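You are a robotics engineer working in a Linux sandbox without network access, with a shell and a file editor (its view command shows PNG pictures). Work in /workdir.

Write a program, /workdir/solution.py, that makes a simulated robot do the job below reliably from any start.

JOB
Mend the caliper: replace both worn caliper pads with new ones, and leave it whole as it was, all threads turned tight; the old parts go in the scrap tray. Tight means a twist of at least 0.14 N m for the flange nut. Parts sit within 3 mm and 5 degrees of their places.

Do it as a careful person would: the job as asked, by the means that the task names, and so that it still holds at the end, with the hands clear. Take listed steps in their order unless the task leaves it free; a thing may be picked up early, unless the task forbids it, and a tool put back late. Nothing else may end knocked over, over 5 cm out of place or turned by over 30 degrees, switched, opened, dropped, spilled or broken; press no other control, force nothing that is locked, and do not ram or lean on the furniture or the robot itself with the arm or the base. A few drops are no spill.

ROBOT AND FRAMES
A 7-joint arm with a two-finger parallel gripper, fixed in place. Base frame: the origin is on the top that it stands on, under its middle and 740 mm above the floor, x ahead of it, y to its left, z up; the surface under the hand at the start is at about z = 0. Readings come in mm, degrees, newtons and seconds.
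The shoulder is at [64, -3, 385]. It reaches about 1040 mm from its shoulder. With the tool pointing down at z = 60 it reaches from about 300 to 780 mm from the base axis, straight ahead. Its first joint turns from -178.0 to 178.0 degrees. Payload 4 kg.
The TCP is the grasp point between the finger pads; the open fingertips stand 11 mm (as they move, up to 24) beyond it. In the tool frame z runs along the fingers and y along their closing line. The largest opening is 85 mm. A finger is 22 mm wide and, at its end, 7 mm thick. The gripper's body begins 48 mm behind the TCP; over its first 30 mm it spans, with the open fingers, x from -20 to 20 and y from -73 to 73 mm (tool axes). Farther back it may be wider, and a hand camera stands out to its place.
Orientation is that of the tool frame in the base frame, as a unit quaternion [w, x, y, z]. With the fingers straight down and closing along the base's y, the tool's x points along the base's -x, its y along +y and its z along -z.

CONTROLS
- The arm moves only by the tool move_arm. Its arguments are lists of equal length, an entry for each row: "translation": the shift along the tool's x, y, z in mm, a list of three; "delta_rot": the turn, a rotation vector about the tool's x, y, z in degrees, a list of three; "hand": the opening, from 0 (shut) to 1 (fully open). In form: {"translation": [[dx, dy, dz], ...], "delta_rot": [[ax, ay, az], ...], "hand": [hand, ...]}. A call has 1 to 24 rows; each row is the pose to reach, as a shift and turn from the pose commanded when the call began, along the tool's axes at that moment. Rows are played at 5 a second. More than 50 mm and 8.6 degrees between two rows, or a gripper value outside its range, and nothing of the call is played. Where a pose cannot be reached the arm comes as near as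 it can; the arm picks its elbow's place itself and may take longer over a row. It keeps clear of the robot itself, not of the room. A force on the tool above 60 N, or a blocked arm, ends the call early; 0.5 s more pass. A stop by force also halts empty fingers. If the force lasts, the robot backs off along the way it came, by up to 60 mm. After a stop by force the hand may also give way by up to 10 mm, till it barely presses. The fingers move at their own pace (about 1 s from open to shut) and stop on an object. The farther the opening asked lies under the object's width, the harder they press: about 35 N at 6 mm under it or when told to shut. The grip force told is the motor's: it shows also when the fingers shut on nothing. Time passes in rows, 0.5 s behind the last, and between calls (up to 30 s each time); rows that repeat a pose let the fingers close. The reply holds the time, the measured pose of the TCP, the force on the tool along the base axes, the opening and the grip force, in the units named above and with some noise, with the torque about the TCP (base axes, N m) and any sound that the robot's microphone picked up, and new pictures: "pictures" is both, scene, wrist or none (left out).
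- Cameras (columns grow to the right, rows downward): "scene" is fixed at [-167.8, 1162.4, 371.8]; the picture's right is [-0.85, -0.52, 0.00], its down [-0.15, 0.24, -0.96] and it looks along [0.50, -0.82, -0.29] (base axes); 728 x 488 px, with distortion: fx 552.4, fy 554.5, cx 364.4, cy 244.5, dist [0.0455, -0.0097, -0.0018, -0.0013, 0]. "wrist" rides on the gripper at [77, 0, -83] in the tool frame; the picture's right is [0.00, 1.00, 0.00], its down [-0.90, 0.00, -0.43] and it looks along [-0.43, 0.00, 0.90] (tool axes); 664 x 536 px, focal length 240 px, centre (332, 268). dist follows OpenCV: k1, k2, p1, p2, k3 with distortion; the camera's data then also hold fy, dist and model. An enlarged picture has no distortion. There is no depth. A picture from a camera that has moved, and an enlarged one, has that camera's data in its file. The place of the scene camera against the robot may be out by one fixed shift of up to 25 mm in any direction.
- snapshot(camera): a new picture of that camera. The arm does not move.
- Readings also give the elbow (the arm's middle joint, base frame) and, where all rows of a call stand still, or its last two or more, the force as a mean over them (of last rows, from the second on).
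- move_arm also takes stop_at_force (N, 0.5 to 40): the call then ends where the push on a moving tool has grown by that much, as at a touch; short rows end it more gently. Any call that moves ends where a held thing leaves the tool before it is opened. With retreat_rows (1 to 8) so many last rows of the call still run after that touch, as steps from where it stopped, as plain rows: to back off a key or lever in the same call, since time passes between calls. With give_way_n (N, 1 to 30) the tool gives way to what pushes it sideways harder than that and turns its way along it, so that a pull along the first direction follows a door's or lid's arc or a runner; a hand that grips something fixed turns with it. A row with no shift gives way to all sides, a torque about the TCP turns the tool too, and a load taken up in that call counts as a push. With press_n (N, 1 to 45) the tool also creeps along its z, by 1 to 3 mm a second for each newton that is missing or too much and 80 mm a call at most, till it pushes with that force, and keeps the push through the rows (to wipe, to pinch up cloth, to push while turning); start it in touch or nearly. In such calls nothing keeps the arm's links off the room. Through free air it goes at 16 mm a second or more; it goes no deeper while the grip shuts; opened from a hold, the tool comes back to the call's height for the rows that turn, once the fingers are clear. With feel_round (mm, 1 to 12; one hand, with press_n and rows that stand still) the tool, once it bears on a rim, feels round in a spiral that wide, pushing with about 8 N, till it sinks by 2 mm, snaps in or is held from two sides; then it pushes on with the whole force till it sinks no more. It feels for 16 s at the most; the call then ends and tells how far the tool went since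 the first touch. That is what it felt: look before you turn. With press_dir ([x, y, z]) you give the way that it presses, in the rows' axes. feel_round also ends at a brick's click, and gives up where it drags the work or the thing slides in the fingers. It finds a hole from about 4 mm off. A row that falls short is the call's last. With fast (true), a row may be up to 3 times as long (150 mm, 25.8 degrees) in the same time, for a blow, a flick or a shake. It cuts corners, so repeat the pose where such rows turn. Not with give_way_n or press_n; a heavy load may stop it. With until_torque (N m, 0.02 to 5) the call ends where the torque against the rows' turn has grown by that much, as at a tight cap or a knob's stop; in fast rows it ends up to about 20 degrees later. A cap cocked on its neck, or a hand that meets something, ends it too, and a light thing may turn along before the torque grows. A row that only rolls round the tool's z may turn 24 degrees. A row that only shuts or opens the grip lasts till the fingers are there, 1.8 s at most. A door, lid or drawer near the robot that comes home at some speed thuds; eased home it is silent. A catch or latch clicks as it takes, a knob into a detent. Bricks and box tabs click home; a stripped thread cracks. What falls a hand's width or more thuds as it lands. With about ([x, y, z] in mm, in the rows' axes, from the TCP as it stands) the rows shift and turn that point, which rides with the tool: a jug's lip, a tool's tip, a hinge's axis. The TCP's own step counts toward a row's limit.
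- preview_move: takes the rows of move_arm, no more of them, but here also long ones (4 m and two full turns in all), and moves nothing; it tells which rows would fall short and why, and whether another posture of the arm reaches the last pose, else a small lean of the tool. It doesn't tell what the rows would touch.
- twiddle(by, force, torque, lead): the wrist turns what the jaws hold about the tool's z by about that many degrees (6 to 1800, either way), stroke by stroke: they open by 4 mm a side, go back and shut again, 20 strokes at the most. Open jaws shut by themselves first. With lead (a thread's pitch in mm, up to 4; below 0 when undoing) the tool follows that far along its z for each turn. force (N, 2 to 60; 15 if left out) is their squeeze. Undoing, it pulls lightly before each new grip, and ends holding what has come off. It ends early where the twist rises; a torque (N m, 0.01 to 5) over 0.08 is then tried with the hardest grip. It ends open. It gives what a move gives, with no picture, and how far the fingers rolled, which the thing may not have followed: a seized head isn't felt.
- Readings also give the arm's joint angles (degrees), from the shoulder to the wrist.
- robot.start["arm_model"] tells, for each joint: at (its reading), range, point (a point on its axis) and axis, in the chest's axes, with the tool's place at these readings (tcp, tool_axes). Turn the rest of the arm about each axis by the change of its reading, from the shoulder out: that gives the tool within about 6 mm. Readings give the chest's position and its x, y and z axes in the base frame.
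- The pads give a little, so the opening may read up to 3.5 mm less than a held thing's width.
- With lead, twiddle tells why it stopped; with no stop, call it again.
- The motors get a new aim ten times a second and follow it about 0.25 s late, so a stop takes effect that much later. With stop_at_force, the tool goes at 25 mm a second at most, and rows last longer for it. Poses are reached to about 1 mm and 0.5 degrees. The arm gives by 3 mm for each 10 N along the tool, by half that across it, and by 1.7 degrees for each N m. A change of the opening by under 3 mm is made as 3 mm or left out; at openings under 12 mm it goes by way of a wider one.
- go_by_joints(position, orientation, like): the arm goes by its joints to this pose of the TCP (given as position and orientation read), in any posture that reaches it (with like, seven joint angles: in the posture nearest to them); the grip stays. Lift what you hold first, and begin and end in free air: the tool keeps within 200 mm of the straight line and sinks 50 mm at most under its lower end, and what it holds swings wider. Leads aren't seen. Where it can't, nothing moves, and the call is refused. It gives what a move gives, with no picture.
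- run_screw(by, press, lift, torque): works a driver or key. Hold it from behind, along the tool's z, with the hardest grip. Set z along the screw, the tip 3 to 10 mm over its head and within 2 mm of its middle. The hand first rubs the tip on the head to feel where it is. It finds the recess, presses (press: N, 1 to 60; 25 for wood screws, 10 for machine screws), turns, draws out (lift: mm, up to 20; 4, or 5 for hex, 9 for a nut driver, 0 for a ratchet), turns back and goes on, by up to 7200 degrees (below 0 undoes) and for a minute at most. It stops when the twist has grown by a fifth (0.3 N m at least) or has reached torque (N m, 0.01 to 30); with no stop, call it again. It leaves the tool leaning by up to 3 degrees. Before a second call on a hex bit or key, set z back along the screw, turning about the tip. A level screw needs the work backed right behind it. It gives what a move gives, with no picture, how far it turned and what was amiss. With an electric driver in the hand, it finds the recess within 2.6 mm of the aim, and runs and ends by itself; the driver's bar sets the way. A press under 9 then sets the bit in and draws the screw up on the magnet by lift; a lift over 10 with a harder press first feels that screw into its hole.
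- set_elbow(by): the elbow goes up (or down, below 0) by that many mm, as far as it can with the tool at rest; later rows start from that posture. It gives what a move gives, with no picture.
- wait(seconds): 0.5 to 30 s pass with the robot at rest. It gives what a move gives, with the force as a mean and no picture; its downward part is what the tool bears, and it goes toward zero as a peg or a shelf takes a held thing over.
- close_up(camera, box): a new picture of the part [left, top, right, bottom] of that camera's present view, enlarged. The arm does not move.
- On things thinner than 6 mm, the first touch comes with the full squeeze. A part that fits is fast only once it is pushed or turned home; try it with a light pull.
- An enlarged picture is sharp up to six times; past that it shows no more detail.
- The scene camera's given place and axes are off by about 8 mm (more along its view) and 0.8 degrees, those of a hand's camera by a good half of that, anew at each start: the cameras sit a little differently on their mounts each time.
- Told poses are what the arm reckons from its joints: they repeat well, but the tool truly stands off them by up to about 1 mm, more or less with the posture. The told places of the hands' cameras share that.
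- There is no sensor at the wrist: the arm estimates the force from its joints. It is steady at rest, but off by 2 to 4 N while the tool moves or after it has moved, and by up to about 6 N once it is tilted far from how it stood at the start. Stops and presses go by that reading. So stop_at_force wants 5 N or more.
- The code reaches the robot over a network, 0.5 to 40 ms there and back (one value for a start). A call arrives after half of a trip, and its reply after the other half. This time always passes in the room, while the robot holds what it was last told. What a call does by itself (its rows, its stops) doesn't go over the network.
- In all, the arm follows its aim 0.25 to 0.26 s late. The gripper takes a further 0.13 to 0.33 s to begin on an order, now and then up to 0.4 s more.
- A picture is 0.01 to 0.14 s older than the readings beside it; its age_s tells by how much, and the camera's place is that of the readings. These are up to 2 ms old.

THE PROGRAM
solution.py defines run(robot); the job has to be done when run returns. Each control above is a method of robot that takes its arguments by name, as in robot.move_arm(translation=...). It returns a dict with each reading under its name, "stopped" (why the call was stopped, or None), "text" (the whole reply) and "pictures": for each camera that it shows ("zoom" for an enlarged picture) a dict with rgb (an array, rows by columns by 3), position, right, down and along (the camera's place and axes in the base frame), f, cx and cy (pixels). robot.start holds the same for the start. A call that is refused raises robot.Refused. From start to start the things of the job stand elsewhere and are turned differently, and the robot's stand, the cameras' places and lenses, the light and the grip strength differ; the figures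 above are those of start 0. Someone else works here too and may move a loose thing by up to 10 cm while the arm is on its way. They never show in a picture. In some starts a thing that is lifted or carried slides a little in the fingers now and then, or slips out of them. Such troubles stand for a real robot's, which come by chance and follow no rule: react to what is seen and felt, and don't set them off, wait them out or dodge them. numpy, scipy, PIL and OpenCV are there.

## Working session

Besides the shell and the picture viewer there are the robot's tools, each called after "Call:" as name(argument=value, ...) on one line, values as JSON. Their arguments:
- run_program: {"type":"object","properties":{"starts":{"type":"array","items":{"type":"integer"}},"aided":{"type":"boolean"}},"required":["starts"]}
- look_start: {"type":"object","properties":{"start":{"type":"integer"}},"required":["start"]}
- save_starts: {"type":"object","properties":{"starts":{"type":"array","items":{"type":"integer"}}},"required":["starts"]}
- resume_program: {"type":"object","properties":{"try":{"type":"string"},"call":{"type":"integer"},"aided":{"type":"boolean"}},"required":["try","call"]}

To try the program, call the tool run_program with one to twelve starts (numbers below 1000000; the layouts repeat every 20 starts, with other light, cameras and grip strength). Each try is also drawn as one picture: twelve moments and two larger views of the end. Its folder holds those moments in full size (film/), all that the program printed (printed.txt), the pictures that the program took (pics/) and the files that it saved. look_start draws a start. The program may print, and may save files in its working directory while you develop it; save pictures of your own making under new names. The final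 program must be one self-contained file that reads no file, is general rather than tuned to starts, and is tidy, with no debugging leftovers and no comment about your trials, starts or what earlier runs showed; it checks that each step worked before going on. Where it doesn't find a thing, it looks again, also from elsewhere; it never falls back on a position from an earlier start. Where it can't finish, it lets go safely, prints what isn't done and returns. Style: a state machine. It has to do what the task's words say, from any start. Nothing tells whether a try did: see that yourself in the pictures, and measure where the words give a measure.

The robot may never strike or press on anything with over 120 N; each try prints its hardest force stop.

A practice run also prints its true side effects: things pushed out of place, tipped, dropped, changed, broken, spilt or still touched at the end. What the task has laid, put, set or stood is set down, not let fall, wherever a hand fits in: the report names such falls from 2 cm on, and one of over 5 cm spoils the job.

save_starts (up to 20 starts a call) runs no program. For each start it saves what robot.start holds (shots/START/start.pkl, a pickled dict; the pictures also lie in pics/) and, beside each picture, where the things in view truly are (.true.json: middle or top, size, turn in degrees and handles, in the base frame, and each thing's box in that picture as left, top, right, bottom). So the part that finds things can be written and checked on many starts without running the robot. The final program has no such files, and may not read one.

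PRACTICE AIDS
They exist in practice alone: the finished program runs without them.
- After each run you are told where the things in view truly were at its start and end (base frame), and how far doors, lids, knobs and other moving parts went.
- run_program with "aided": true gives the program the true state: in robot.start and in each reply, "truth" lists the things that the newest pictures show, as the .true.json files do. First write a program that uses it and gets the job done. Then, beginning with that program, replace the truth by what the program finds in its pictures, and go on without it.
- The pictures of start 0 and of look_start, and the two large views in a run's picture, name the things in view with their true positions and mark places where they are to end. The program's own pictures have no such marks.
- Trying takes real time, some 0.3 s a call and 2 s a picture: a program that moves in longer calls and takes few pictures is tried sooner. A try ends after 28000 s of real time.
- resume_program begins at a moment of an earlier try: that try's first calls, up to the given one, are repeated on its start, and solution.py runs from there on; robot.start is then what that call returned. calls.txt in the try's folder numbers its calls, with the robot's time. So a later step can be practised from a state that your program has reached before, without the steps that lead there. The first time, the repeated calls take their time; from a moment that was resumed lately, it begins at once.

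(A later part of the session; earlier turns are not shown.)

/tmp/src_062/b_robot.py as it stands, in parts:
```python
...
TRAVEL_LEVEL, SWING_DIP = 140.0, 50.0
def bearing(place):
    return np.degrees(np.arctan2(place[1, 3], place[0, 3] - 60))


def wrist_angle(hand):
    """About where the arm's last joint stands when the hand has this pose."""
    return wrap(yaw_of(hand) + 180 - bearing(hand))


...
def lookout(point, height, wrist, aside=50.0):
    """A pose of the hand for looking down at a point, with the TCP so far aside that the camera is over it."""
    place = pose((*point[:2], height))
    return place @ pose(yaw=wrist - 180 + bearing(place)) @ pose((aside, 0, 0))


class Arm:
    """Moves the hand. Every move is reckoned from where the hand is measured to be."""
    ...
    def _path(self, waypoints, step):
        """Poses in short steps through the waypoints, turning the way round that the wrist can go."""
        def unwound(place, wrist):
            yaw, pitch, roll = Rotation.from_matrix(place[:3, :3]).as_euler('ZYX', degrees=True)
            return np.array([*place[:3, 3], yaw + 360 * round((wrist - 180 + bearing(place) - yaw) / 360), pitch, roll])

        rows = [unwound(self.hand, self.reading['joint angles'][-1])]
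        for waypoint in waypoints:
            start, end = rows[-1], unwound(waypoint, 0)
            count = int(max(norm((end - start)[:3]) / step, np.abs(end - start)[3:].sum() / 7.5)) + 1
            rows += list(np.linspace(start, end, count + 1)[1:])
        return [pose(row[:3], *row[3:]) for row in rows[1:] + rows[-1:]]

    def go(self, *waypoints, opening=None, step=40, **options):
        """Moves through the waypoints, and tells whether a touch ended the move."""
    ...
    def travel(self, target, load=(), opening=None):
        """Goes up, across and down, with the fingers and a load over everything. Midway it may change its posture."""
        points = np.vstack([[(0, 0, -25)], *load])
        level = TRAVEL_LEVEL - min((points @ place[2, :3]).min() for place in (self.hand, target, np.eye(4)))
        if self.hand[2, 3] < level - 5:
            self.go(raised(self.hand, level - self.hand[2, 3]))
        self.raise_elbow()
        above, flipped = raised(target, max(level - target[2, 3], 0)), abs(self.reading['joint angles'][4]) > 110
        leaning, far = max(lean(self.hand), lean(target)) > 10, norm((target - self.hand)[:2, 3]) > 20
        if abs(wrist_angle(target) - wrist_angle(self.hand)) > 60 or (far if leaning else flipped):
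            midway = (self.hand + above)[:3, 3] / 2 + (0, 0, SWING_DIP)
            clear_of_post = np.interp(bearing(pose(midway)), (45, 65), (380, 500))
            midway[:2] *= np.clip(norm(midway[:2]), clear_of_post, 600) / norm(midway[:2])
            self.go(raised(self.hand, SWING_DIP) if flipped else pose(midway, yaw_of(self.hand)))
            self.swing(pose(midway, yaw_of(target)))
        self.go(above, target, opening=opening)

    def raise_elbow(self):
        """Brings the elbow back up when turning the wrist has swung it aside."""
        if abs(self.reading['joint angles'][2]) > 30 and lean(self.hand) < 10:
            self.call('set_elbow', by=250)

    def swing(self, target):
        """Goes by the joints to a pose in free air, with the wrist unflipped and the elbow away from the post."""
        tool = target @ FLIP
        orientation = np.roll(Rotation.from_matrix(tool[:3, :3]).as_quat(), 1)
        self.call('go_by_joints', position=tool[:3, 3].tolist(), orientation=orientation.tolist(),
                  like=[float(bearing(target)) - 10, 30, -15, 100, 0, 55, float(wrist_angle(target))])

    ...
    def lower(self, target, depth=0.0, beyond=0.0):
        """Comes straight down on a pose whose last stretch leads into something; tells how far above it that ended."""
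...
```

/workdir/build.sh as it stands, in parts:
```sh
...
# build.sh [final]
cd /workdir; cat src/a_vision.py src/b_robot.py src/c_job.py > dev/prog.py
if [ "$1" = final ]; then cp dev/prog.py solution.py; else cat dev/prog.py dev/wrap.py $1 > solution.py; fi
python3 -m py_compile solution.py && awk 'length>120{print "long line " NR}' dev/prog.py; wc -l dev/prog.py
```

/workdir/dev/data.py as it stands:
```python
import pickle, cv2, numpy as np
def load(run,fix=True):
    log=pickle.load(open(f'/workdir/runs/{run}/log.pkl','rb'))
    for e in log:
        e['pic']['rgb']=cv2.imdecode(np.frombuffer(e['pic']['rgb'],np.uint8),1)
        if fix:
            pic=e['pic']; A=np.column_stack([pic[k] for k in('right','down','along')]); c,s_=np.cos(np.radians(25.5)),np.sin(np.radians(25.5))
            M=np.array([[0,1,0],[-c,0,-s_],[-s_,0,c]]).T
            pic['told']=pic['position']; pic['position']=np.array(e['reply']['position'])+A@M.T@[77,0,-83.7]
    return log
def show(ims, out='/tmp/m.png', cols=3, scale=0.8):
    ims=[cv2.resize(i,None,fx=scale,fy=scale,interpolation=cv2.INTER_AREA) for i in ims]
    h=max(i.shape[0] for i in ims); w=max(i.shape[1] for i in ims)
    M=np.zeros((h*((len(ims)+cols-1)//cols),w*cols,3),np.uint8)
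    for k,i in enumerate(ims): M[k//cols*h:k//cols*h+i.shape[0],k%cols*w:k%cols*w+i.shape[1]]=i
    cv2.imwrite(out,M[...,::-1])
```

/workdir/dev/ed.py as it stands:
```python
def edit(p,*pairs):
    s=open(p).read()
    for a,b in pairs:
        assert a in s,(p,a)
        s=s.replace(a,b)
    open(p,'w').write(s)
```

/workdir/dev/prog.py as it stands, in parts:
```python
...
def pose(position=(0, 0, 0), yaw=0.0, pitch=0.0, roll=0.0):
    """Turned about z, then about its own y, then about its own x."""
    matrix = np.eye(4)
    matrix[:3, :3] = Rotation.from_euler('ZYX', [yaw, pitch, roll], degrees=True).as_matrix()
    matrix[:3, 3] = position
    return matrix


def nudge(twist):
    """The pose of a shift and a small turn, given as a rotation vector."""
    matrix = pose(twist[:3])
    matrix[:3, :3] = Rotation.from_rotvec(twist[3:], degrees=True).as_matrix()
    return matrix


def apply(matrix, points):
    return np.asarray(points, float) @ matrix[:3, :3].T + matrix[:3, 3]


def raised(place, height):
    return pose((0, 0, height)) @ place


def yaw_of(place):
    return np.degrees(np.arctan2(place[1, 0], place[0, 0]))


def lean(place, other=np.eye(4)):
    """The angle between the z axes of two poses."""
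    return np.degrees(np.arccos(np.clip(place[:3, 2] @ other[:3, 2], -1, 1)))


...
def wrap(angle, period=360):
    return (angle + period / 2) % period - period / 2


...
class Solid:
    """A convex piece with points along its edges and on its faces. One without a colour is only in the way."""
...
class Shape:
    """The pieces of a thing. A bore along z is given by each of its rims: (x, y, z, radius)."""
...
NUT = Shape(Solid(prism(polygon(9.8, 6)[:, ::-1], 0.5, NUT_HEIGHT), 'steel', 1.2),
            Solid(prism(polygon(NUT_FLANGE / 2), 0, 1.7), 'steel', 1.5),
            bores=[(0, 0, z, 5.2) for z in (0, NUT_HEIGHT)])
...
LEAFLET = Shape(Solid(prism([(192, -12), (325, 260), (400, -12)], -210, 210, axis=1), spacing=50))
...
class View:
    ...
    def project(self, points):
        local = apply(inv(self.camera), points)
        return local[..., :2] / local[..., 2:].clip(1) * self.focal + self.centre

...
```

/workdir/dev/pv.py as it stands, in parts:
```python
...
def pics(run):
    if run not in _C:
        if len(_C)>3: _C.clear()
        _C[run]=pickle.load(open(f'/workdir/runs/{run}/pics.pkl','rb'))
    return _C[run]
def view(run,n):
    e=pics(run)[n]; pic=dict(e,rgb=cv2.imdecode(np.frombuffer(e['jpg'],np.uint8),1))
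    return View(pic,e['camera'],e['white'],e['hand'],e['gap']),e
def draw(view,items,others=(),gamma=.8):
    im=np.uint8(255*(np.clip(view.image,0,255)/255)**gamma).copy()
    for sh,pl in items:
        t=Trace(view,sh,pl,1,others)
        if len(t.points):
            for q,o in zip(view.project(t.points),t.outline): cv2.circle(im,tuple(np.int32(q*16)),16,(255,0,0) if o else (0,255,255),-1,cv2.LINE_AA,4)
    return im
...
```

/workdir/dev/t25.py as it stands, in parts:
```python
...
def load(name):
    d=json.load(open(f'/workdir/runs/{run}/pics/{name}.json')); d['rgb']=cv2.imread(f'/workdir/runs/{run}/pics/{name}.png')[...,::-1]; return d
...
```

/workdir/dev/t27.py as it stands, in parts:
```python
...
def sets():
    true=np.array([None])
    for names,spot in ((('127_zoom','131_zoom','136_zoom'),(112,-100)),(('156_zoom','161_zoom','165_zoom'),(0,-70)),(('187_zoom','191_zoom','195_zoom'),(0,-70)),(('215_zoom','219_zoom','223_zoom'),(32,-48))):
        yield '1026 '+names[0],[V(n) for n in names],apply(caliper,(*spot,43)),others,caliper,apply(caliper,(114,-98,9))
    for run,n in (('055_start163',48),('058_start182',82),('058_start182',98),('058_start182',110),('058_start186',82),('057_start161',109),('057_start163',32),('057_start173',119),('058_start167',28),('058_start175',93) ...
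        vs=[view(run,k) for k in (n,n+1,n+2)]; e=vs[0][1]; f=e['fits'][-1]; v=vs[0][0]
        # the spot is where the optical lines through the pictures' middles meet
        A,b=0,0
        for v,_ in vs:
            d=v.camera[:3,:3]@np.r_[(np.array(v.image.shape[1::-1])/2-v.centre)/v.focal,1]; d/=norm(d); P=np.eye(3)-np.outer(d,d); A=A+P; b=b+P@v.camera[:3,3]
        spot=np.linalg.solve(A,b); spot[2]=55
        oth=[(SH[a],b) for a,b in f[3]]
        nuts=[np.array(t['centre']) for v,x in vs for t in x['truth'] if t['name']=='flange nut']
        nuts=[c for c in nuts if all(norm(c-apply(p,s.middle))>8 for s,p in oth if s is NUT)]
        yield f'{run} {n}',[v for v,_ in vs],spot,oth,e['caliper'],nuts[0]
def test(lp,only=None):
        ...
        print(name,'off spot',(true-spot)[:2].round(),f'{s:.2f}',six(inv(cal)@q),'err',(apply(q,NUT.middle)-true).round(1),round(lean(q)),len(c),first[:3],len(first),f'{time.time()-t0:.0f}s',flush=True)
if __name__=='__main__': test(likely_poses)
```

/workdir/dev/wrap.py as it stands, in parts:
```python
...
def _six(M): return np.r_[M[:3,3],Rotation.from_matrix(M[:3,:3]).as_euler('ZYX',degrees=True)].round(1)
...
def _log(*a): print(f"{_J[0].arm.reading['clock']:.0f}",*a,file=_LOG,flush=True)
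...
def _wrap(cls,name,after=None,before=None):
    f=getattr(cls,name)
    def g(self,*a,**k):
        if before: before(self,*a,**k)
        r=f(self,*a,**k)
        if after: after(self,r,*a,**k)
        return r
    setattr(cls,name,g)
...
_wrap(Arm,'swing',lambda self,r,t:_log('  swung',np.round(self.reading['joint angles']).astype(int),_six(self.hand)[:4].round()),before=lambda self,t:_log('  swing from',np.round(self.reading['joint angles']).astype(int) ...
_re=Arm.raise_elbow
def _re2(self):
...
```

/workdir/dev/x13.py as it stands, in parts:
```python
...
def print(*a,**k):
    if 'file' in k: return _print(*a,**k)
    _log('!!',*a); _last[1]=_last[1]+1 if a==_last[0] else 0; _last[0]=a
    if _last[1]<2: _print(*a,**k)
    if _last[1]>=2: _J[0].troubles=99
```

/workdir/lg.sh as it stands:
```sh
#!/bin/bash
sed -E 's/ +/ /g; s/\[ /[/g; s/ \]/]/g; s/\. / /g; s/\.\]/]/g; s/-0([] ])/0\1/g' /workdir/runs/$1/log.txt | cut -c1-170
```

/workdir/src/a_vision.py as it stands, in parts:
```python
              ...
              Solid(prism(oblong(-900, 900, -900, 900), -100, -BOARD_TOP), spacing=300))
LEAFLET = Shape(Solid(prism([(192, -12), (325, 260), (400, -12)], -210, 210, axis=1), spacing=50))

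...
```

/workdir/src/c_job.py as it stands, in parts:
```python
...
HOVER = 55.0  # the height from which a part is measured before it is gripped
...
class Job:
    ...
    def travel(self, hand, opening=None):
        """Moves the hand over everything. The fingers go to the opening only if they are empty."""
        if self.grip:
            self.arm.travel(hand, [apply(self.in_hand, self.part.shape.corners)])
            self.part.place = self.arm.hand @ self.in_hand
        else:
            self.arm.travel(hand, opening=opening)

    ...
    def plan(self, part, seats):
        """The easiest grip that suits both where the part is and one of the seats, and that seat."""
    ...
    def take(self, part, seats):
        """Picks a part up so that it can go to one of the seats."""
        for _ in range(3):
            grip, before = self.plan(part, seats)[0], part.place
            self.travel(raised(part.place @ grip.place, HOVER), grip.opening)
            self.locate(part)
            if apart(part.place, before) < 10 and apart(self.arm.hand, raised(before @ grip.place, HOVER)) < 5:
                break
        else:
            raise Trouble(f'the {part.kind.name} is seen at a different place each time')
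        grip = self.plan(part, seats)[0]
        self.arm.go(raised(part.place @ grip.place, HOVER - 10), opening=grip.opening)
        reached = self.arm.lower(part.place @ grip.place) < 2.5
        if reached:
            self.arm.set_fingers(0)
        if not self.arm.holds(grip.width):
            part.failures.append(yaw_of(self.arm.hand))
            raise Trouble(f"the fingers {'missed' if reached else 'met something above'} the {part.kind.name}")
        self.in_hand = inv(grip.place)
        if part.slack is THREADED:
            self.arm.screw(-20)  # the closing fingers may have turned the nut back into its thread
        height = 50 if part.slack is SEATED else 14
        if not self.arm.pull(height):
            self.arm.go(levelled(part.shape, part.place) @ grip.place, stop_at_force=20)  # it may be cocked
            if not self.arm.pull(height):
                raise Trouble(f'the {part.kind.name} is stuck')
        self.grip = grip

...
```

```bash
cd /workdir; sed -E 's/ +/ /g' runs/067_start117/log.txt | sed -n '/met something/,$p' | head -34 | cut -c1-260; tail -22 runs/067_start117/calls.txt; sed -E 's/ +/ /g' runs/067_start115/log.txt | grep -E 'go failed' | cut -c1-330;  sed -E 's/ +/ /g' runs/067_start112/log.txt | grep -E 'go failed' | cut -c1-330; grep -h -E 'no way there|farther than|fell short' runs/*/printed.txt | sort | uniq -c; grep -l -E 'no way there|farther than|fell short' runs/*/printed.txt
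```

```text
444 !! PARK: the fingers met something above the flange nut
444 == RECOVER
445 fingers 42.4 42.3 0.0
450 swing from [ 30 25 -20 111 12 46 -95] [213 83 768]
452 swung [ 36 24 -12 111 7 46 -117] [335. 276. 242. 115.]
454 swing from [ 35 22 -13 107 6 52 -114] [194 86 774]
461 swung [ 32 23 -17 107 9 52 2] [ 346. 280. 270. -125.]
463 swing from [ 35 22 -16 107 8 52 1] [192 86 775]
470 swung [ 35 22 -15 107 7 51 122] [333. 289. 270. -4.]
472 fit nut pic 46 0.67 [ 111.6 -150.4 10.7 -33.7 0.6 -179.3] err [ 0.6 0.3 -0.6] tilt 180
472 STUDY True [ 111.5 -150.3 10.8 -33.7 0. 180. ] LEVEL err [ 0.6 0.3 -0.6] tilt 180
472 == INSTALL
472 == PARK
472 plan [ -0.9 -1.6 3.2 60. -38. 180. ] 30.6 seat [ 106.8 -150. ] 0
487 swing from [ 36 23 -13 112 7 46 123] [197 91 772]
492 swung [ 34 24 -16 112 8 46 32] [326. 275. 242. -94.]
494 fit nut pic 49 0.78 [ 111.6 -150.4 10.8 -73.5 -0. 180. ] err [ 0.7 0.3 -0.6] tilt 180
494 plan [ -1.8 0. 3.2 180. 38. 180. ] 30.6 seat [ 106.8 -150. ] 0
505 go failed: at [341.4 268.2 80.6 68. -38.1 0.5] aim [array([340.4, 267.8, 50.7, 106.6, -38. , -0. ])] [-1.1, 64.3, -32.0, 145.1, -174.7, 46.5, 55.1] clock: 505.0 position: [341.4, 268.2, 80.6] orientation: [0.268, -0.53, 0.783, 0.186] wrist_force: [2.0, -1.
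505 !! PARK: a move was refused: row 1 steps farther than a row can; nothing moved
505 == RECOVER
506 fingers 42.7 42.9 0.0
507 go failed: at [342. 268.8 80.5 67.5 -38.1 0.5] aim [array([341.3, 268.3, 135.5, 68. , -38.1, 0.5])] [-0.8, 64.3, -32.0, 145.1, -175.1, 47.0, 54.8] clock: 507.1 position: [342.0, 268.8, 80.5] orientation: [0.269, -0.526, 0.785, 0.185] wrist_force: [0.8, -1.
507 !! RECOVER: a move was refused: row 1 steps farther than a row can; nothing moved
507 == RECOVER
508 fingers 54.9 54.8 0.1
509 go failed: at [343.4 269. 79.8 66.4 -37.8 0.8] aim [array([342.6, 268.4, 135.1, 66.9, -37.8, 0.9])] [0.3, 63.7, -31.2, 145.0, -174.9, 47.0, 52.8] clock: 509.2 position: [343.4, 269.0, 79.8] orientation: [0.267, -0.52, 0.79, 0.183] wrist_force: [2.0, -1.4, 
509 !! RECOVER: a move was refused: row 1 steps farther than a row can; nothing moved
509 == RECOVER
510 fingers 66.8 66.7 0.0
511 go failed: at [344.8 270.1 80. 65.4 -37.8 0.9] aim [array([343.4, 269. , 134.8, 66.4, -37.8, 0.8])] [0.9, 63.8, -31.3, 145.0, -175.9, 47.9, 52.2] clock: 511.3 position: [344.8, 270.1, 80.0] orientation: [0.269, -0.513, 0.795, 0.181] wrist_force: [0.5, 0.1,
511 !! RECOVER: a move was refused: row 1 steps farther than a row can; nothing moved
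511 == RECOVER
513 fingers 78.7 78.9 0.0
221 471.5 s close_up
222 486.9 s move_arm
223 492.1 s go_by_joints
224 494.5 s move_arm
225 494.5 s close_up
226 500.7 s move_arm
227 503.1 s move_arm
228 505.0 s move_arm
229 506.4 s move_arm
230 507.1 s move_arm
231 508.5 s move_arm
232 509.2 s move_arm
233 510.5 s move_arm
234 511.3 s move_arm
235 512.6 s move_arm
236 513.3 s move_arm
237 514.5 s move_arm
238 515.2 s move_arm
239 516.2 s move_arm
240 516.9 s move_arm
241 517.9 s move_arm
242 518.6 s move_arm
411 go failed: at [ 368.6 329.1 64.2 -142.8 -37.2 0.5] aim [array([369.5, 328.8, 51.6, 0.4, -37. , 0. ])] [44.3, 71.7, 0.0, 59.3, 176.3, -86.0, 174.7] clock: 410.9 position: [368.6, 329.1, 64.2] orientation: [0.106, 0.898, 0.304, -0.301] wrist_force: [-0.3, -2.5, -1.2] ft_torque: [0.16, -0.13, -0.4] finger_gap: 30.4 gripper_forc
387 go failed: at [ 318.9 360.3 607.9 -168.1 -0.3 -0.3] aim [array([ 319.6, 361.3, 624.7, -168.1, -0.6, -0.1])] [49.1, 23.6, -11.0, 39.0, -175.5, -117.7, 134.8] clock: 386.7 position: [318.9, 360.3, 607.9] orientation: [-0.002, 0.995, 0.104, -0.003] wrist_force: [2.1, -1.1, -0.2] ft_torque: [0.21, 0.57, -0.25] finger_gap: 21.3 g
388 go failed: at [ 318.4 359.6 608.9 -168.1 0. -0.5] aim [array([ 318.9, 360.3, 657.9, -168.1, -0.3, -0.3])] [49.0, 23.2, -11.1, 39.4, -175.4, -117.3, 134.8] clock: 387.5 position: [318.4, 359.6, 608.9] orientation: [-0.004, 0.995, 0.104, 0.0] wrist_force: [0.7, -1.2, 0.0] ft_torque: [0.3, 0.22, -0.15] finger_gap: 21.3 gripper_
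388 go failed: at [ 317.7 359. 610.2 -168.1 0. -0.5] aim [array([ 318.4, 359.6, 658.9, -168.1, 0. , -0.5])] [49.0, 23.1, -11.2, 39.4, -175.4, -117.4, 134.8] clock: 388.2 position: [317.7, 359.0, 610.2] orientation: [-0.004, 0.995, 0.104, 0.0] wrist_force: [1.5, -0.9, 0.8] ft_torque: [0.3, 0.31, -0.23] finger_gap: 21.3 gripper_fo
      1 FIT_PAD: the arm fell short of a pose
      1 INSTALL: a move was refused: row 1 steps farther than a row can; nothing moved
     32 INSTALL: the arm fell short of a pose
      6 PARK: a move was refused: it found no way there; nothing moved
      1 PARK: a move was refused: row 1 steps farther than a row can; nothing moved
      2 PARK: the arm fell short of a pose
      6 RECOVER: a move was refused: row 1 steps farther than a row can; nothing moved
     18 RECOVER: the arm fell short of a pose
      1 SCRAP: the arm fell short of a pose
      1 The hand may not be clear: a move was refused: row 1 steps farther than a row can; nothing moved
      4 The hand may not be clear: the arm fell short of a pose
      1 odd flange TROUBLE a move was refused: it found no way there; nothing moved
      2 to down TROUBLE a move was refused: it found no way there; nothing moved
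      1 to down TROUBLE a move was refused: row 1 steps farther than a row can; nothing moved
runs/014_start13/printed.txt
runs/023_start45/printed.txt
runs/026_start44/printed.txt
runs/027_start44/printed.txt
runs/028_start44/printed.txt
runs/032_start64/printed.txt
runs/037_start1013/printed.txt
runs/051_start128/printed.txt
runs/055_start173/printed.txt
runs/058_start179/printed.txt
runs/067_start112/printed.txt
runs/067_start115/printed.txt
runs/067_start117/printed.txt
runs/067_start118/printed.txt
```

```bash
cd /workdir; python3 - <<'E'
import glob,re,pickle,numpy as np
ok=[];bad=[]
for f in sorted(glob.glob('runs/*/log.txt')):
    L=open(f).read().split('\n')
    for i,l in enumerate(L):
        if 'swing from' in l:
            q=[int(x) for x in re.findall(r'-?\d+',l.split('from')[1])[:7]]
            done='swung' in L[i+1]
            if abs(q[4])>70 or q[5]<10 or not done: print(f.split('/')[1],q,'->',re.sub(r' +',' ',L[i+1].split('swung')[1]) if done else 'REFUSED')
s=pickle.load(open('shots/0/start.pkl','rb')); m=s['arm_model']
for k,v in m.items(): print(k,np.round(v,2).tolist() if not isinstance(v,str) else v)
import os
print([pickle.load(open(f,'rb'))['joint angles'][6] for f in sorted(glob.glob('shots/*/start.pkl'))])
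E
```

```text
055_start173 [50, 80, -96, 90, -101, -117, 175] -> REFUSED
055_start173 [50, 80, -96, 90, -101, -118, 175] -> REFUSED
055_start173 [50, 80, -96, 91, -101, -117, 175] -> REFUSED
064_start113 [91, 39, 62, 109, -41, 57, -68] -> REFUSED
067_start112 [12, 66, -88, 100, -114, -84, 82] -> REFUSED
067_start112 [37, 33, -25, 101, -163, -49, 122] -> REFUSED
067_start112 [31, 31, -34, 97, -161, -58, 120] -> REFUSED
067_start112 [35, 30, -28, 97, -165, -57, 124] -> REFUSED
067_start112 [32, 27, -32, 92, -165, -66, 124] -> REFUSED
067_start112 [39, 25, -21, 93, -171, -65, 129] -> REFUSED
067_start112 [36, 23, -26, 86, -170, -73, 129] -> REFUSED
067_start112 [36, 23, -26, 86, -170, -73, 129] -> REFUSED
067_start112 [36, 21, -27, 79, -171, -82, 129] -> REFUSED
067_start112 [36, 21, -27, 79, -171, -82, 129] -> REFUSED
067_start112 [36, 21, -28, 71, -171, -91, 130] -> REFUSED
067_start112 [36, 21, -28, 71, -171, -91, 130] -> REFUSED
067_start112 [38, 21, -27, 61, -171, -100, 130] -> REFUSED
067_start112 [38, 21, -27, 61, -171, -100, 130] -> REFUSED
067_start112 [40, 23, -27, 48, -169, -111, 130] -> REFUSED
067_start112 [40, 23, -27, 48, -169, -111, 130] -> REFUSED
067_start112 [49, 24, -11, 39, -176, -118, 135] -> REFUSED
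067_start118 [13, 44, -54, 98, -140, -59, 100] -> REFUSED
067_start118 [33, 34, -19, 99, -166, -50, 123] -> REFUSED
067_start118 [96, 34, 37, 125, -127, -17, 63] ->  [ 40 30 -7 98 5 51 -114] [383. 320. 242. 115.]
at [50.83, 25.26, -6.03, 84.99, 2.73, 69.9, 122.78]
range [[-175.0, 175.0], [-126.0, 126.0], [-175.0, 175.0], [2.0, 145.0], [-175.0, 175.0], [-117.0, 117.0], [-175.0, 175.0]]
point [[60.0, 0.0, -128.3], [64.2, -3.4, 0.0], [125.8, 62.2, 190.3], [177.2, 135.3, 380.9], [277.8, 303.4, 309.5], [331.5, 387.2, 273.1], [331.4, 387.3, 105.7]]
axis [[0.0, 0.0, 1.0], [-0.78, 0.63, 0.0], [-0.27, -0.33, -0.9], [-0.83, 0.55, 0.04], [-0.51, -0.79, 0.34], [-0.84, 0.54, 0.0], [0.0, 0.0, 1.0]]Traceback (most recent call last):
  File "<stdin>", line 11, in <module>
    return _wrapfunc(a, 'round', decimals=decimals, out=out)
    return _wrapit(obj, method, *args, **kwds)
    result = getattr(arr, method)(*args, **kwds)
numpy._core._exceptions._UFuncOutputCastingError: Cannot cast ufunc 'multiply' output from dtype('float64') to dtype('bool') with casting rule 'same_kind'
```

```bash
cd /workdir; python3 - <<'E'
import pickle,glob
print([pickle.load(open(f,'rb'))['joint angles'][6] for f in sorted(glob.glob('shots/*/start.pkl'))])
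import sys; sys.path.insert(0,'dev')
from ed import edit
edit('src/b_robot.py',
('''        """Poses in short steps through the waypoints, turning the way round that the wrist can go."""
        def unwound(place, wrist):
            yaw, pitch, roll = Rotation.from_matrix(place[:3, :3]).as_euler('ZYX', degrees=True)
            return np.array([*place[:3, 3], yaw + 360 * round((wrist - 180 + bearing(place) - yaw) / 360), pitch, roll])

        rows = [unwound(self.hand, self.reading['joint angles'][-1])]
        for waypoint in waypoints:
            start, end = rows[-1], unwound(waypoint, 0)
''','''        """Poses in short steps through the waypoints."""
        def unwound(place, near):
            yaw, pitch, roll = Rotation.from_matrix(place[:3, :3]).as_euler('ZYX', degrees=True)
            return np.array([*place[:3, 3], near + wrap(yaw - near), pitch, roll])

        rows = [unwound(self.hand, 0)]
        for waypoint in waypoints:
            start, end = rows[-1], unwound(waypoint, rows[-1][3])
'''),
('''            self.go(raised(self.hand, SWING_DIP) if flipped else pose(midway, yaw_of(self.hand)))
            self.swing(pose(midway, yaw_of(target)))
''','''            first, second = (lookout(midway, midway[2], wrist_angle(place), 0) for place in (self.hand, target))
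            self.go(raised(self.hand, SWING_DIP) if flipped else first)
            self.swing(second)
'''),
('''    def swing(self, target):
        """Goes by the joints to a pose in free air, with the wrist unflipped and the elbow away from the post."""
''','''    def straighten_wrist(self):
        """Leans the hand about the TCP till it is nearly in line with the forearm."""
        self.raise_elbow()
        forearm = apply(inv(self.hand), self.reading['elbow']) - (0, 0, self.hand_length)
        bend = Rotation.align_vectors([forearm], [(0, 0, 1)])[0].as_rotvec(degrees=True)
        self.go(self.hand @ nudge([0, 0, 0, *0.4 * bend]))

    def swing(self, target):
        """Goes by the joints to a pose in free air, with the wrist unflipped and the elbow away from the post."""
        if self.reading['joint angles'][5] < -20:
            self.straighten_wrist()  # bent back, it would sweep too wide
'''))
edit('src/c_job.py',
('''        grip = self.plan(part, seats)[0]
        self.arm.go(raised(part.place @ grip.place, HOVER - 10), opening=grip.opening)
        reached = self.arm.lower(part.place @ grip.place) < 2.5
''','''        grip = self.plan(part, seats)[0]
        hand = part.place @ grip.place
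        if abs(wrist_angle(hand) - wrist_angle(self.arm.hand)) > 70 or lean(hand, self.arm.hand) > 20:
            self.travel(raised(hand, HOVER))
        self.arm.go(raised(hand, HOVER - 10), opening=grip.opening)
        reached = self.arm.lower(hand) < 2.5
'''))
edit('dev/wrap.py',("_re=Arm.raise_elbow","_wrap(Arm,'straighten_wrist',lambda self,r:_log('  straightened',np.round(self.reading['joint angles']).astype(int),_six(self.hand)))\n_re=Arm.raise_elbow"))
E
./lg.sh 067_start117 | sed -n '/STUDY/,/met something/p' | grep -v -E 'swing|swung' | head -24; ./lg.sh 067_start115 | grep -B8 -A12 'PARK: there is no' | grep -v -E 'swing|swung' ; ./lg.sh 067_start118 | grep -B10 -A1 'left the tool' | cut -c1-150; ./build.sh dev/x14.py
```

```text
[122.8, 91.4, 114.4, 86.5, 86.7, 93.9, 77.3, 139.2, 121.3, 105.3, 137.1, 97.0, 106.2, 75.3, 92.5, 81.4, 110.3, 133.8, 144.2, 140.2, 99.1, 85.6, 116.7, 69.4, 108.2, 112.4, 89.4, 100.1, 138.6, 70.0, 136.2, 50.8, 119.2, 136.6, 136.0, 114.9, 112.3, 138.8, 123.2, 110.4, 134.5, 81.9, 136.6, 110.3, 52.6, 100.5, 86.4, 139.4, 137.8, 99.8, 80.1, 85.9, 93.3, 79.4, 99.7, 93.1, 89.6, 96.2, 93.8, 83.2, 64.7, 102.4, 96.6, 68.4, 83.8]
277 STUDY False [115 -204.6 51.4 40.3 59.5 -78.1] LEVEL err [8.4 -15.2 46] tilt 180 <<<<
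277 fit nut pic 34 0.36 [105.9 -185.5 10.7 -155.7 78.3 58.8] err [-2.4 2.2 5.3] tilt 180 <<<<
277 plan [0 0 5.4 90 0 -90] 20.8 seat [106.8 -150] 0
302 fit nut pic 35 0.30 [108.4 -187.3 10.7 -161.3 78.3 58.8] err [0.4 0.8 5.3] tilt 180 <<<<
302 plan [0 0 5.4 90 0 -90] 20.8 seat [106.8 -150] 0
307 lower short -0.3 lateral [0.5 0.5] hand [109.5 -181.8 34.8 -129.5 -10.3 -6] F [-0.5, 0.2, 0.4] q [28 53 -16 109 17 31 -4]
309 fingers 0 0.0 28.0
309 !! the fingers missed the flange nut
309 == RECOVER
310 fingers 20 20.0 0.2
341 fit nut pic 36 0.65 [100 -182.1 10.8 -42.9 -0.7 -179.4] err [0.1 0.6 -0.5] tilt 180
341 STUDY True [100.1 -182.1 10.8 -42.9 0 180] LEVEL err [0.1 0.6 -0.6] tilt 180
341 plan [-1.8 0 3.2 0 -38 180] 30.6 seat [112 -150] 0
361 fit nut pic 39 0.81 [99.8 -182 10.8 -43.8 0 180] err [-0.1 0.6 -0.6] tilt 180
361 plan [-1.8 0 3.2 0 -38 180] 30.6 seat [112 -150] 0
367 lower short -0.8 lateral [0.7 0.1] hand [109.9 -190.9 25.9 -43.7 37.9 0.1] F [0.3, -0.3, 1.8] q [-10 69 -36 108 6 32 119]
368 fingers 0 21.5 37.6
370 plan HELD [-1.8 0 3.2 0 -38 180] 30.6 seat [112 -150] 0
383 fit nut pic 40 0.76 in hand [-1 0 -20.6 0 -37.6 180] err [-0.6 0 -0.4] tilt 180
388 lower short -0.9 lateral [-0.4 0.3] hand [98.3 -149.7 25.6 179.8 37.9 -0.3] F [-1.5, -0.1, -0.3] q [114 78 52 135 34 -24 -128]
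389 fingers 30.6 30.4 0.1
391 fit nut pic 41 0.81 [111.7 -149.6 10.8 -179.7 0 180] err [-0.2 1 -0.6] tilt 180
391 plan [0 1.8 3.2 -90 -38 180] 30.6 seat [112 -150] 0
404 fit nut pic 42 0.79 [112.1 -149.8 10.8 179.9 0 -180] err [0.2 0.9 -0.6] tilt 180
541 == PARK
541 plan [-1.4 -2.4 -0.3 -120 -68 0] 30.6 seat [112 -150] 45
544 fit nut pic 54 0.70 [107.1 -149.3 11 82 -28.9 107.2] err [-0.7 0.2 -0.4] tilt 105
544 plan [-1.4 -2.4 -0.3 -120 -68 0] 30.6 seat [112 -150] 45
550 lower short 0.3 lateral [-0.2 0.3] hand [120.4 -148.8 27.9 0.5 37 0] F [0.8, 0.2, 3.4] q [23 74 -21 64 0 75 146]
552 fingers 0 22.0 31.7
553 plan HELD [-1.4 -2.4 -0.3 -120 -68 0] 30.6 seat [112 -150] 45
558 fit nut pic 55 0.50 in hand [-0.8 0 -18 102.5 -27.5 64.4] err [-0.5 -0.4 3.3] tilt 45 <<<<
558 !! PARK: there is no way to take the flange nut where it is to go
558 == SET_DOWN
578 lower short 1.8 lateral [0.2 0.7] hand [112.2 -279.6 29.8 -148.6 0.4 0] F [-0.6, 0.1, -0.1] q [29 49 -3 119 11 11 -10]
580 fingers 30.6 30.8 0.0
582 == RECOVER
583 fingers 42.8 42.8 0.0
424 lower short -0.2 lateral [0.3 0.2] hand [93.9 -149.4 27.5 -179.4 36.9 0.3] F [1.5, 2.0, -2.0] q [60 60 -12 122 -69 -47 4]
426 fingers 0 21.9 37.6
427 plan HELD [0.9 -1.6 3.2 -60 38 180] 30.6 seat [112 -150] 0
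431 swing from [13 44 -54 98 -140 -59 100] [343 56 692]
431 !! a move was refused: it found no way there; nothing moved
431 == RECOVER
433 elbow [13 44 -54 98 -140 -59 100] [33 34 -19 99 -166 -50 123] 0.3
433 swing from [33 34 -19 99 -166 -50 123] [257 119 737]
433 plan HELD [0.9 -1.6 3.2 -60 38 180] 30.6 seat [106.8 -150] 0
435 go failed: at [369.8 329.6 70.2 -179.7 37 -0.1] aim [array([369.7, 330.2, 174.2, -180 , 37 , 0]), array([369.7, 330.2, 69.9, -180 , 37 , 0])] [104
435 !! stopped in row 9: the held thing left the tool; the commanded pose is now the measured one
435 == RECOVER
1538 dev/prog.py
```

```bash
cd /workdir; ./lg.sh 067_start117 | grep -B14 -A1 'STUDY False' | grep -v -E 'swing|swung'; n=$(./lg.sh 067_start117 | grep -B1 'STUDY False' | grep fit | awk '{print $5}'); cd dev; python3 - <<E
from pv import *
run='067_start117'; n=$n
ims=[]
f=pics(run)[n]['fits'][-1]
for k in (n,n+1,n+2):
    v,e=view(run,k); t=[t for t in e['truth'] if t['name']=='flange nut']; print(e['clock'],[(x['centre'],x['tilt']) for x in t])
    c=np.int32(v.project(np.array([t[-1]['centre'] if t[-1]['centre'][2]<50 else t[0]['centre']]))[0]); im=draw(v,[(NUT,f[1])])
    ims.append(cv2.resize(im[max(c[1]-60,0):c[1]+60,max(c[0]-60,0):c[0]+60],(480,480),interpolation=cv2.INTER_CUBIC))
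show(ims,cols=3,scale=1)
E
```

```text
245 lower short 4.7 lateral [1.1 0] hand [103 -182.6 38.2 120 49 0] F [-1.2, 1.0, 0.6] q [80 67 13 98 29 55 -156]
246 fingers 30 29.9 0.0
249 fingers 0 0.0 29.7
249 == RECOVER
251 fingers 20 20.0 0.1
277 fit nut pic 31 0.33 [200.3 -215.8 -2.6 -8 -11.5 91.2] err [95.8 -36.3 -8.6] tilt 180 <<<<
277 STUDY False [115 -204.6 51.4 40.3 59.5 -78.1] LEVEL err [8.4 -15.2 46] tilt 180 <<<<
277 fit nut pic 34 0.36 [105.9 -185.5 10.7 -155.7 78.3 58.8] err [-2.4 2.2 5.3] tilt 180 <<<<
258.5 [([225.0, 500.0, 104.0], 0), ([329.0, 246.0, 18.0], 180)]
267.4 [([225.0, 500.0, 104.0], 0), ([329.0, 246.0, 18.0], 180)]
276.8 [([225.0, 500.0, 104.0], 0), ([329.0, 246.0, 18.0], 180)]
```

View /tmp/m.png

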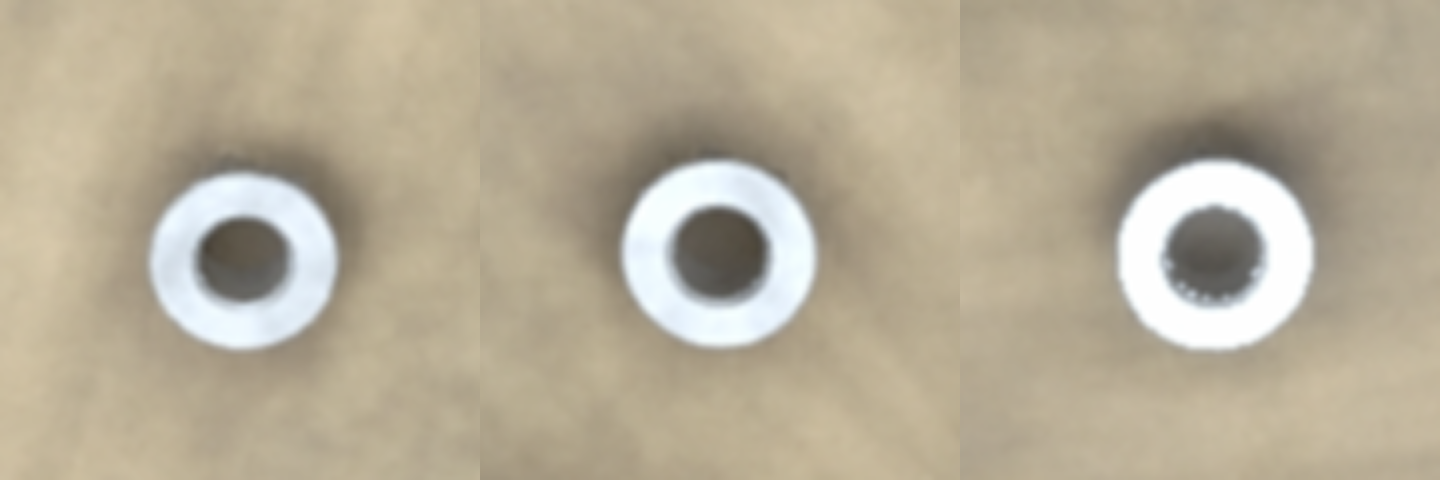

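```bash
cd /workdir/dev; python3 - <<E
from pv import *
import json,glob
run='067_start117'; ims=[]
for k in (31,32,33):
    v,e=view(run,k); im=draw(v,[])
    L=Shape(Solid(LEAFLET.corners,'grey',spacing=3))
    for q in v.project(apply(e['caliper'],L.edges[:,0])): cv2.circle(im,tuple(np.int32(q)),1,(255,0,0),-1)
    ims.append(im)
show(ims,cols=3,scale=.8)
print([t for t in e['truth'] if 'leaf' in t['name']])
R=[]
for f in glob.glob('/workdir/shots/*/pics/*scene.true.json'):
    T=json.load(open(f)); T=T if isinstance(T,list) else T.get('things',T)
    l=[t for t in T if 'leaf' in t['name']]; c=[t for t in T if t['name']=='brake caliper']
    if l and c: R.append([*(np.array(l[0]['centre'])-c[0]['centre'])[:2],*l[0]['size']])
R=np.array(R); print(len(R),R.min(0),R.max(0))
E
```

```text
[{'name': 'caliper leaflet', 'centre': [522.0, 410.0, 133.0], 'size': [420.0, 193.0, 265.0], 'yaw': -93.0, 'tilt': 0, 'foot_top_z': [0.0, 265.0]}]
21 [282. -65. 420. 193. 265.] [305.  46. 420. 193. 265.]
```

View /tmp/m.png

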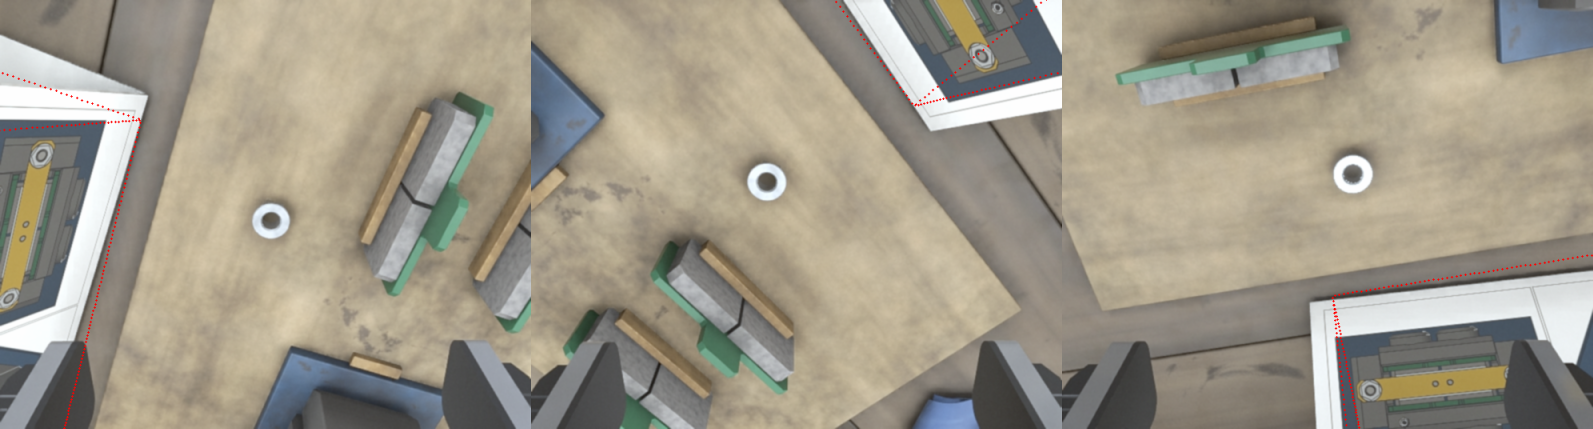

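```bash
cd /workdir; python3 - <<'E'
import sys; sys.path.insert(0,'dev')
from ed import edit
edit('src/a_vision.py',("[(192, -12), (325, 260), (400, -12)], -210, 210","[(184, -12), (325, 260), (400, -12)], -285, 285"))
edit('dev/t27.py',("(('055_start163',48),","(('067_start117',31),('055_start163',48),"),("test(likely_poses)","test(likely_poses,sys.argv[1:])"))
E
./build.sh dev/x14.py; cd dev; python3 t27.py '117 31' 127_zoom '182 82' '182 110' | sed -E 's/ +/ /g'
```

```text
1538 dev/prog.py
1026 127_zoom off spot [2. 2.] 0.61 [ 116.6 -101.4 10.1 -153.9 33.4 106.1] err [ 1.1 1.6 -0.2] 103 24 [0, 1, 2] 24 15s
067_start117 31 off spot [-9. 15.] 0.65 [ 103.8 -184. 10.8 -92.4 1.6 -178.8] err [ 0.1 0.7 -0.5] 178 24 [0, 1, 2] 24 14s
058_start182 82 off spot [-64. -56.] 0.67 [ 47.9 -154.7 0.9 -53.3 -0. -1.4] err [-0.4 -0.1 -0.2] 1 24 [0, 1, 2] 24 15s
058_start182 110 off spot [1. 1.] 0.64 [ 127.7 -55.3 11.6 -35.4 0.7 -179.4] err [-0.6 -0.9 -0.4] 179 24 [0, 1, 2] 23 14s
```

Call:
run_program(starts=[112,115,117,118], aided=true)

```text
start 112: the program ran to its end; ended at 646 s after 384 calls; force stops 0; side effects: pc nut is still touched; picture: runs/068_start112/film.png
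truly, at the start (base frame, mm): pad retainer middle [225.0, 530.0, 92.0], turned -90.0 degrees; new caliper pad middle [185.0, 300.0, 45.0], turned -90.0 degrees; new caliper pad middle [260.0, 300.0, 45.0], turned -90.0 degrees; flange nut middle [225.0, 600.0, 104.0], turned -90.0 degrees; flange nut middle [225.0, 460.0, 104.0], turned -90.0 degrees; worn caliper pad middle [206.0, 530.0, 73.0], turned -90.0 degrees; worn caliper pad middle [244.0, 530.0, 73.0], turned 90.0 degrees; scrap top [225.0, 780.0, 16.0], turned -90.0 degrees
truly, at the end (base frame, mm): pad retainer middle [225.0, 530.0, 92.0], turned -90.0 degrees; new caliper pad middle [186.0, 300.0, 45.0], turned -90.0 degrees; new caliper pad middle [261.0, 300.0, 45.0], turned -90.0 degrees; flange nut middle [225.0, 600.0, 104.0], turned -90.0 degrees; flange nut middle [335.0, 312.0, 199.0], turned 86.0 degrees; worn caliper pad middle [206.0, 530.0, 73.0], turned -90.0 degrees; worn caliper pad middle [244.0, 530.0, 73.0], turned 90.0 degrees; scrap top [225.0, 780.0, 16.0], turned -90.0 degrees; brake caliper middle [225.0, 530.0, 63.0], turned -90.0 degrees; caliper board middle [255.0, 530.0, 13.0], turned -90.0 degrees; caliper leaflet middle [517.0, 546.0, 133.0], turned -89.0 degrees; blue shorts middle [245.0, 26.0, 33.0], its own corners (two of the hem, then the upper outer ends) [[237.0, -26.0, 1.0], [354.0, -21.0, 1.0], [368.0, 87.0, 3.0], [219.0, 114.0, 3.0]], the middle of its top edge [324.0, 43.0, 1.0], 18% lying open
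park ok [ 112.6 -200.2   -0.    60.3    0.     0. ] 0
side at [ 117.2 -194.6   10.8   33.2   28.4 -105.9] 104
end grip ok [ 106.2 -149.2   11.   -99.2   28.9 -107.2] 105
to down ok [ 112.7 -149.9   10.8   39.     0.   180. ] 180
odd flange TROUBLE the flange nut does not go down into its place
PARK: the flange nut does not go down into its place
SET_DOWN: a move was refused: it found no way there; nothing moved
PARK: a move was refused: it found no way there; nothing moved
PARK: a move was refused: it found no way there; nothing moved
PARK: a move was refused: it found no way there; nothing moved
PARK: a move was refused: it found no way there; nothing moved
PARK: a move was refused: it found no way there; nothing moved
PARK: the flange nut does not go down into its place
The hand may not be clear: a move was refused: it found no way there; nothing moved
Not done: park (flange nut), undo nut (flange nut), park (pad retainer), scrap (worn pad), scrap (worn pad), install (new pad), install (new pad), install (pad retainer), install (flange nut), install (flange nut)
clock 646.4

start 115: the program ran to its end; ended at 537 s after 271 calls; force stops 0; side effects: none; picture: runs/068_start115/film.png
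truly, at the start (base frame, mm): pad retainer middle [275.0, 480.0, 92.0], turned -90.0 degrees; new caliper pad middle [235.0, 250.0, 45.0], turned -90.0 degrees; new caliper pad middle [310.0, 250.0, 45.0], turned -90.0 degrees; flange nut middle [275.0, 550.0, 104.0], turned -90.0 degrees; flange nut middle [275.0, 410.0, 104.0], turned -90.0 degrees; worn caliper pad middle [256.0, 480.0, 73.0], turned -90.0 degrees; worn caliper pad middle [294.0, 480.0, 73.0], turned 90.0 degrees; scrap top [275.0, 730.0, 16.0], turned -90.0 degrees; brake caliper middle [275.0, 480.0, 63.0], turned -90.0 degrees; caliper board middle [305.0, 480.0, 13.0], turned -90.0 degrees
truly, at the end (base frame, mm): pad retainer middle [275.0, 480.0, 92.0], turned -90.0 degrees; new caliper pad middle [235.0, 250.0, 45.0], turned -90.0 degrees; new caliper pad middle [310.0, 250.0, 45.0], turned -90.0 degrees; flange nut middle [275.0, 550.0, 104.0], turned -90.0 degrees; flange nut middle [275.0, 410.0, 113.0], turned 60.0 degrees; worn caliper pad middle [256.0, 480.0, 73.0], turned -90.0 degrees; worn caliper pad middle [293.0, 480.0, 73.0], turned 90.0 degrees; scrap top [275.0, 730.0, 16.0], turned -90.0 degrees; brake caliper middle [275.0, 480.0, 63.0], turned -90.0 degrees; caliper board middle [305.0, 480.0, 13.0], turned -90.0 degrees; caliper leaflet middle [577.0, 454.0, 133.0], turned -91.0 degrees; scrap tray middle [275.0, 730.0, 27.0], turned -90.0 degrees
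park ok [ 111.9 -200.1    0.   119.     0.     0. ] 0
side at [ 117.2 -195.2   10.6   32.3   29.7 -104.6] 103
end grip ok [ 106.  -150.    11.   -97.7   28.9 -107.2] 105
to down ok [ 112.6 -150.1   10.8   99.3   -0.   180. ] 180
odd flange ok [ 112.  -149.8   10.8   59.2   -0.  -180. ] 180
REACHED
clock 537.0

start 117: the program ran to its end; ended at 653 s after 308 calls; force stops 0; side effects: none; picture: runs/068_start117/film.png
truly, at the start (base frame, mm): pad retainer middle [225.0, 430.0, 92.0], turned -90.0 degrees; new caliper pad middle [185.0, 200.0, 45.0], turned -90.0 degrees; new caliper pad middle [260.0, 200.0, 45.0], turned -90.0 degrees; flange nut middle [225.0, 500.0, 104.0], turned -90.0 degrees; flange nut middle [225.0, 360.0, 104.0], turned -90.0 degrees; worn caliper pad middle [206.0, 430.0, 73.0], turned -90.0 degrees; worn caliper pad middle [244.0, 430.0, 73.0], turned 90.0 degrees; scrap top [225.0, 680.0, 16.0], turned -90.0 degrees; caliper leaflet middle [522.0, 410.0, 133.0], turned -93.0 degrees
truly, at the end (base frame, mm): pad retainer middle [225.0, 430.0, 92.0], turned -90.0 degrees; new caliper pad middle [185.0, 200.0, 45.0], turned -90.0 degrees; new caliper pad middle [260.0, 200.0, 45.0], turned -90.0 degrees; flange nut middle [225.0, 500.0, 104.0], turned -90.0 degrees; flange nut middle [225.0, 360.0, 113.0], turned 60.0 degrees; worn caliper pad middle [206.0, 430.0, 73.0], turned -90.0 degrees; worn caliper pad middle [244.0, 430.0, 73.0], turned 90.0 degrees; scrap top [225.0, 680.0, 16.0], turned -90.0 degrees; brake caliper middle [225.0, 430.0, 63.0], turned -90.0 degrees; caliper board middle [255.0, 430.0, 13.0], turned -90.0 degrees; caliper leaflet middle [528.0, 408.0, 133.0], turned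 -92.0 degrees; scrap tray middle [225.0, 680.0, 27.0], turned -90.0 degrees
park ok [ 111.8 -199.7   -0.   118.5   -0.     0. ] 0
side at [ 107.1 -181.7   10.8  -46.4    0.   180. ] 180
end grip TROUBLE there is no way to take the flange nut where it is to go
to down ok [ 112.  -149.9   10.8  119.4    0.  -180. ] 180
odd flange ok [ 111.3 -149.6   10.8 -179.3   -0.   180. ] 180
PARK: the fingers met something above the flange nut
REACHED
clock 653.1

start 118: the program ran to its end; ended at 661 s after 291 calls; force stops 0; side effects: none; picture: runs/068_start118/film.png
truly, at the start (base frame, mm): pad retainer middle [275.0, 480.0, 92.0], turned -90.0 degrees; new caliper pad middle [235.0, 250.0, 45.0], turned -90.0 degrees; new caliper pad middle [310.0, 250.0, 45.0], turned -90.0 degrees; flange nut middle [275.0, 550.0, 104.0], turned -90.0 degrees; flange nut middle [275.0, 410.0, 104.0], turned -90.0 degrees; worn caliper pad middle [256.0, 480.0, 73.0], turned -90.0 degrees; worn caliper pad middle [294.0, 480.0, 73.0], turned 90.0 degrees; scrap top [275.0, 730.0, 16.0], turned -90.0 degrees
truly, at the end (base frame, mm): pad retainer middle [275.0, 480.0, 92.0], turned -90.0 degrees; new caliper pad middle [235.0, 250.0, 45.0], turned -90.0 degrees; new caliper pad middle [310.0, 250.0, 45.0], turned -90.0 degrees; flange nut middle [275.0, 550.0, 104.0], turned -90.0 degrees; flange nut middle [275.0, 410.0, 113.0], turned 60.0 degrees; worn caliper pad middle [256.0, 480.0, 73.0], turned -90.0 degrees; worn caliper pad middle [294.0, 480.0, 73.0], turned 90.0 degrees; scrap top [275.0, 730.0, 16.0], turned -90.0 degrees; brake caliper middle [275.0, 480.0, 63.0], turned -90.0 degrees; caliper board middle [305.0, 480.0, 13.0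], turned -90.0 degrees; caliper leaflet middle [580.0, 480.0, 133.0], turned -90.0 degrees; scrap tray middle [275.0, 730.0, 27.0], turned -90.0 degrees
park ok [ 112.1 -200.    -0.    60.4    0.     0. ] 0
side at [ 104.  -184.5   10.8  -95.2    0.  -180. ] 180
end grip TROUBLE there is no way to take the flange nut where it is to go
to down ok [ 111.9 -150.4   10.8   39.7   -0.  -180. ] 180
odd flange TROUBLE the fingers met something above the flange nut
PARK: there is no way to take the flange nut where it is to go
REACHED
clock 660.8
```

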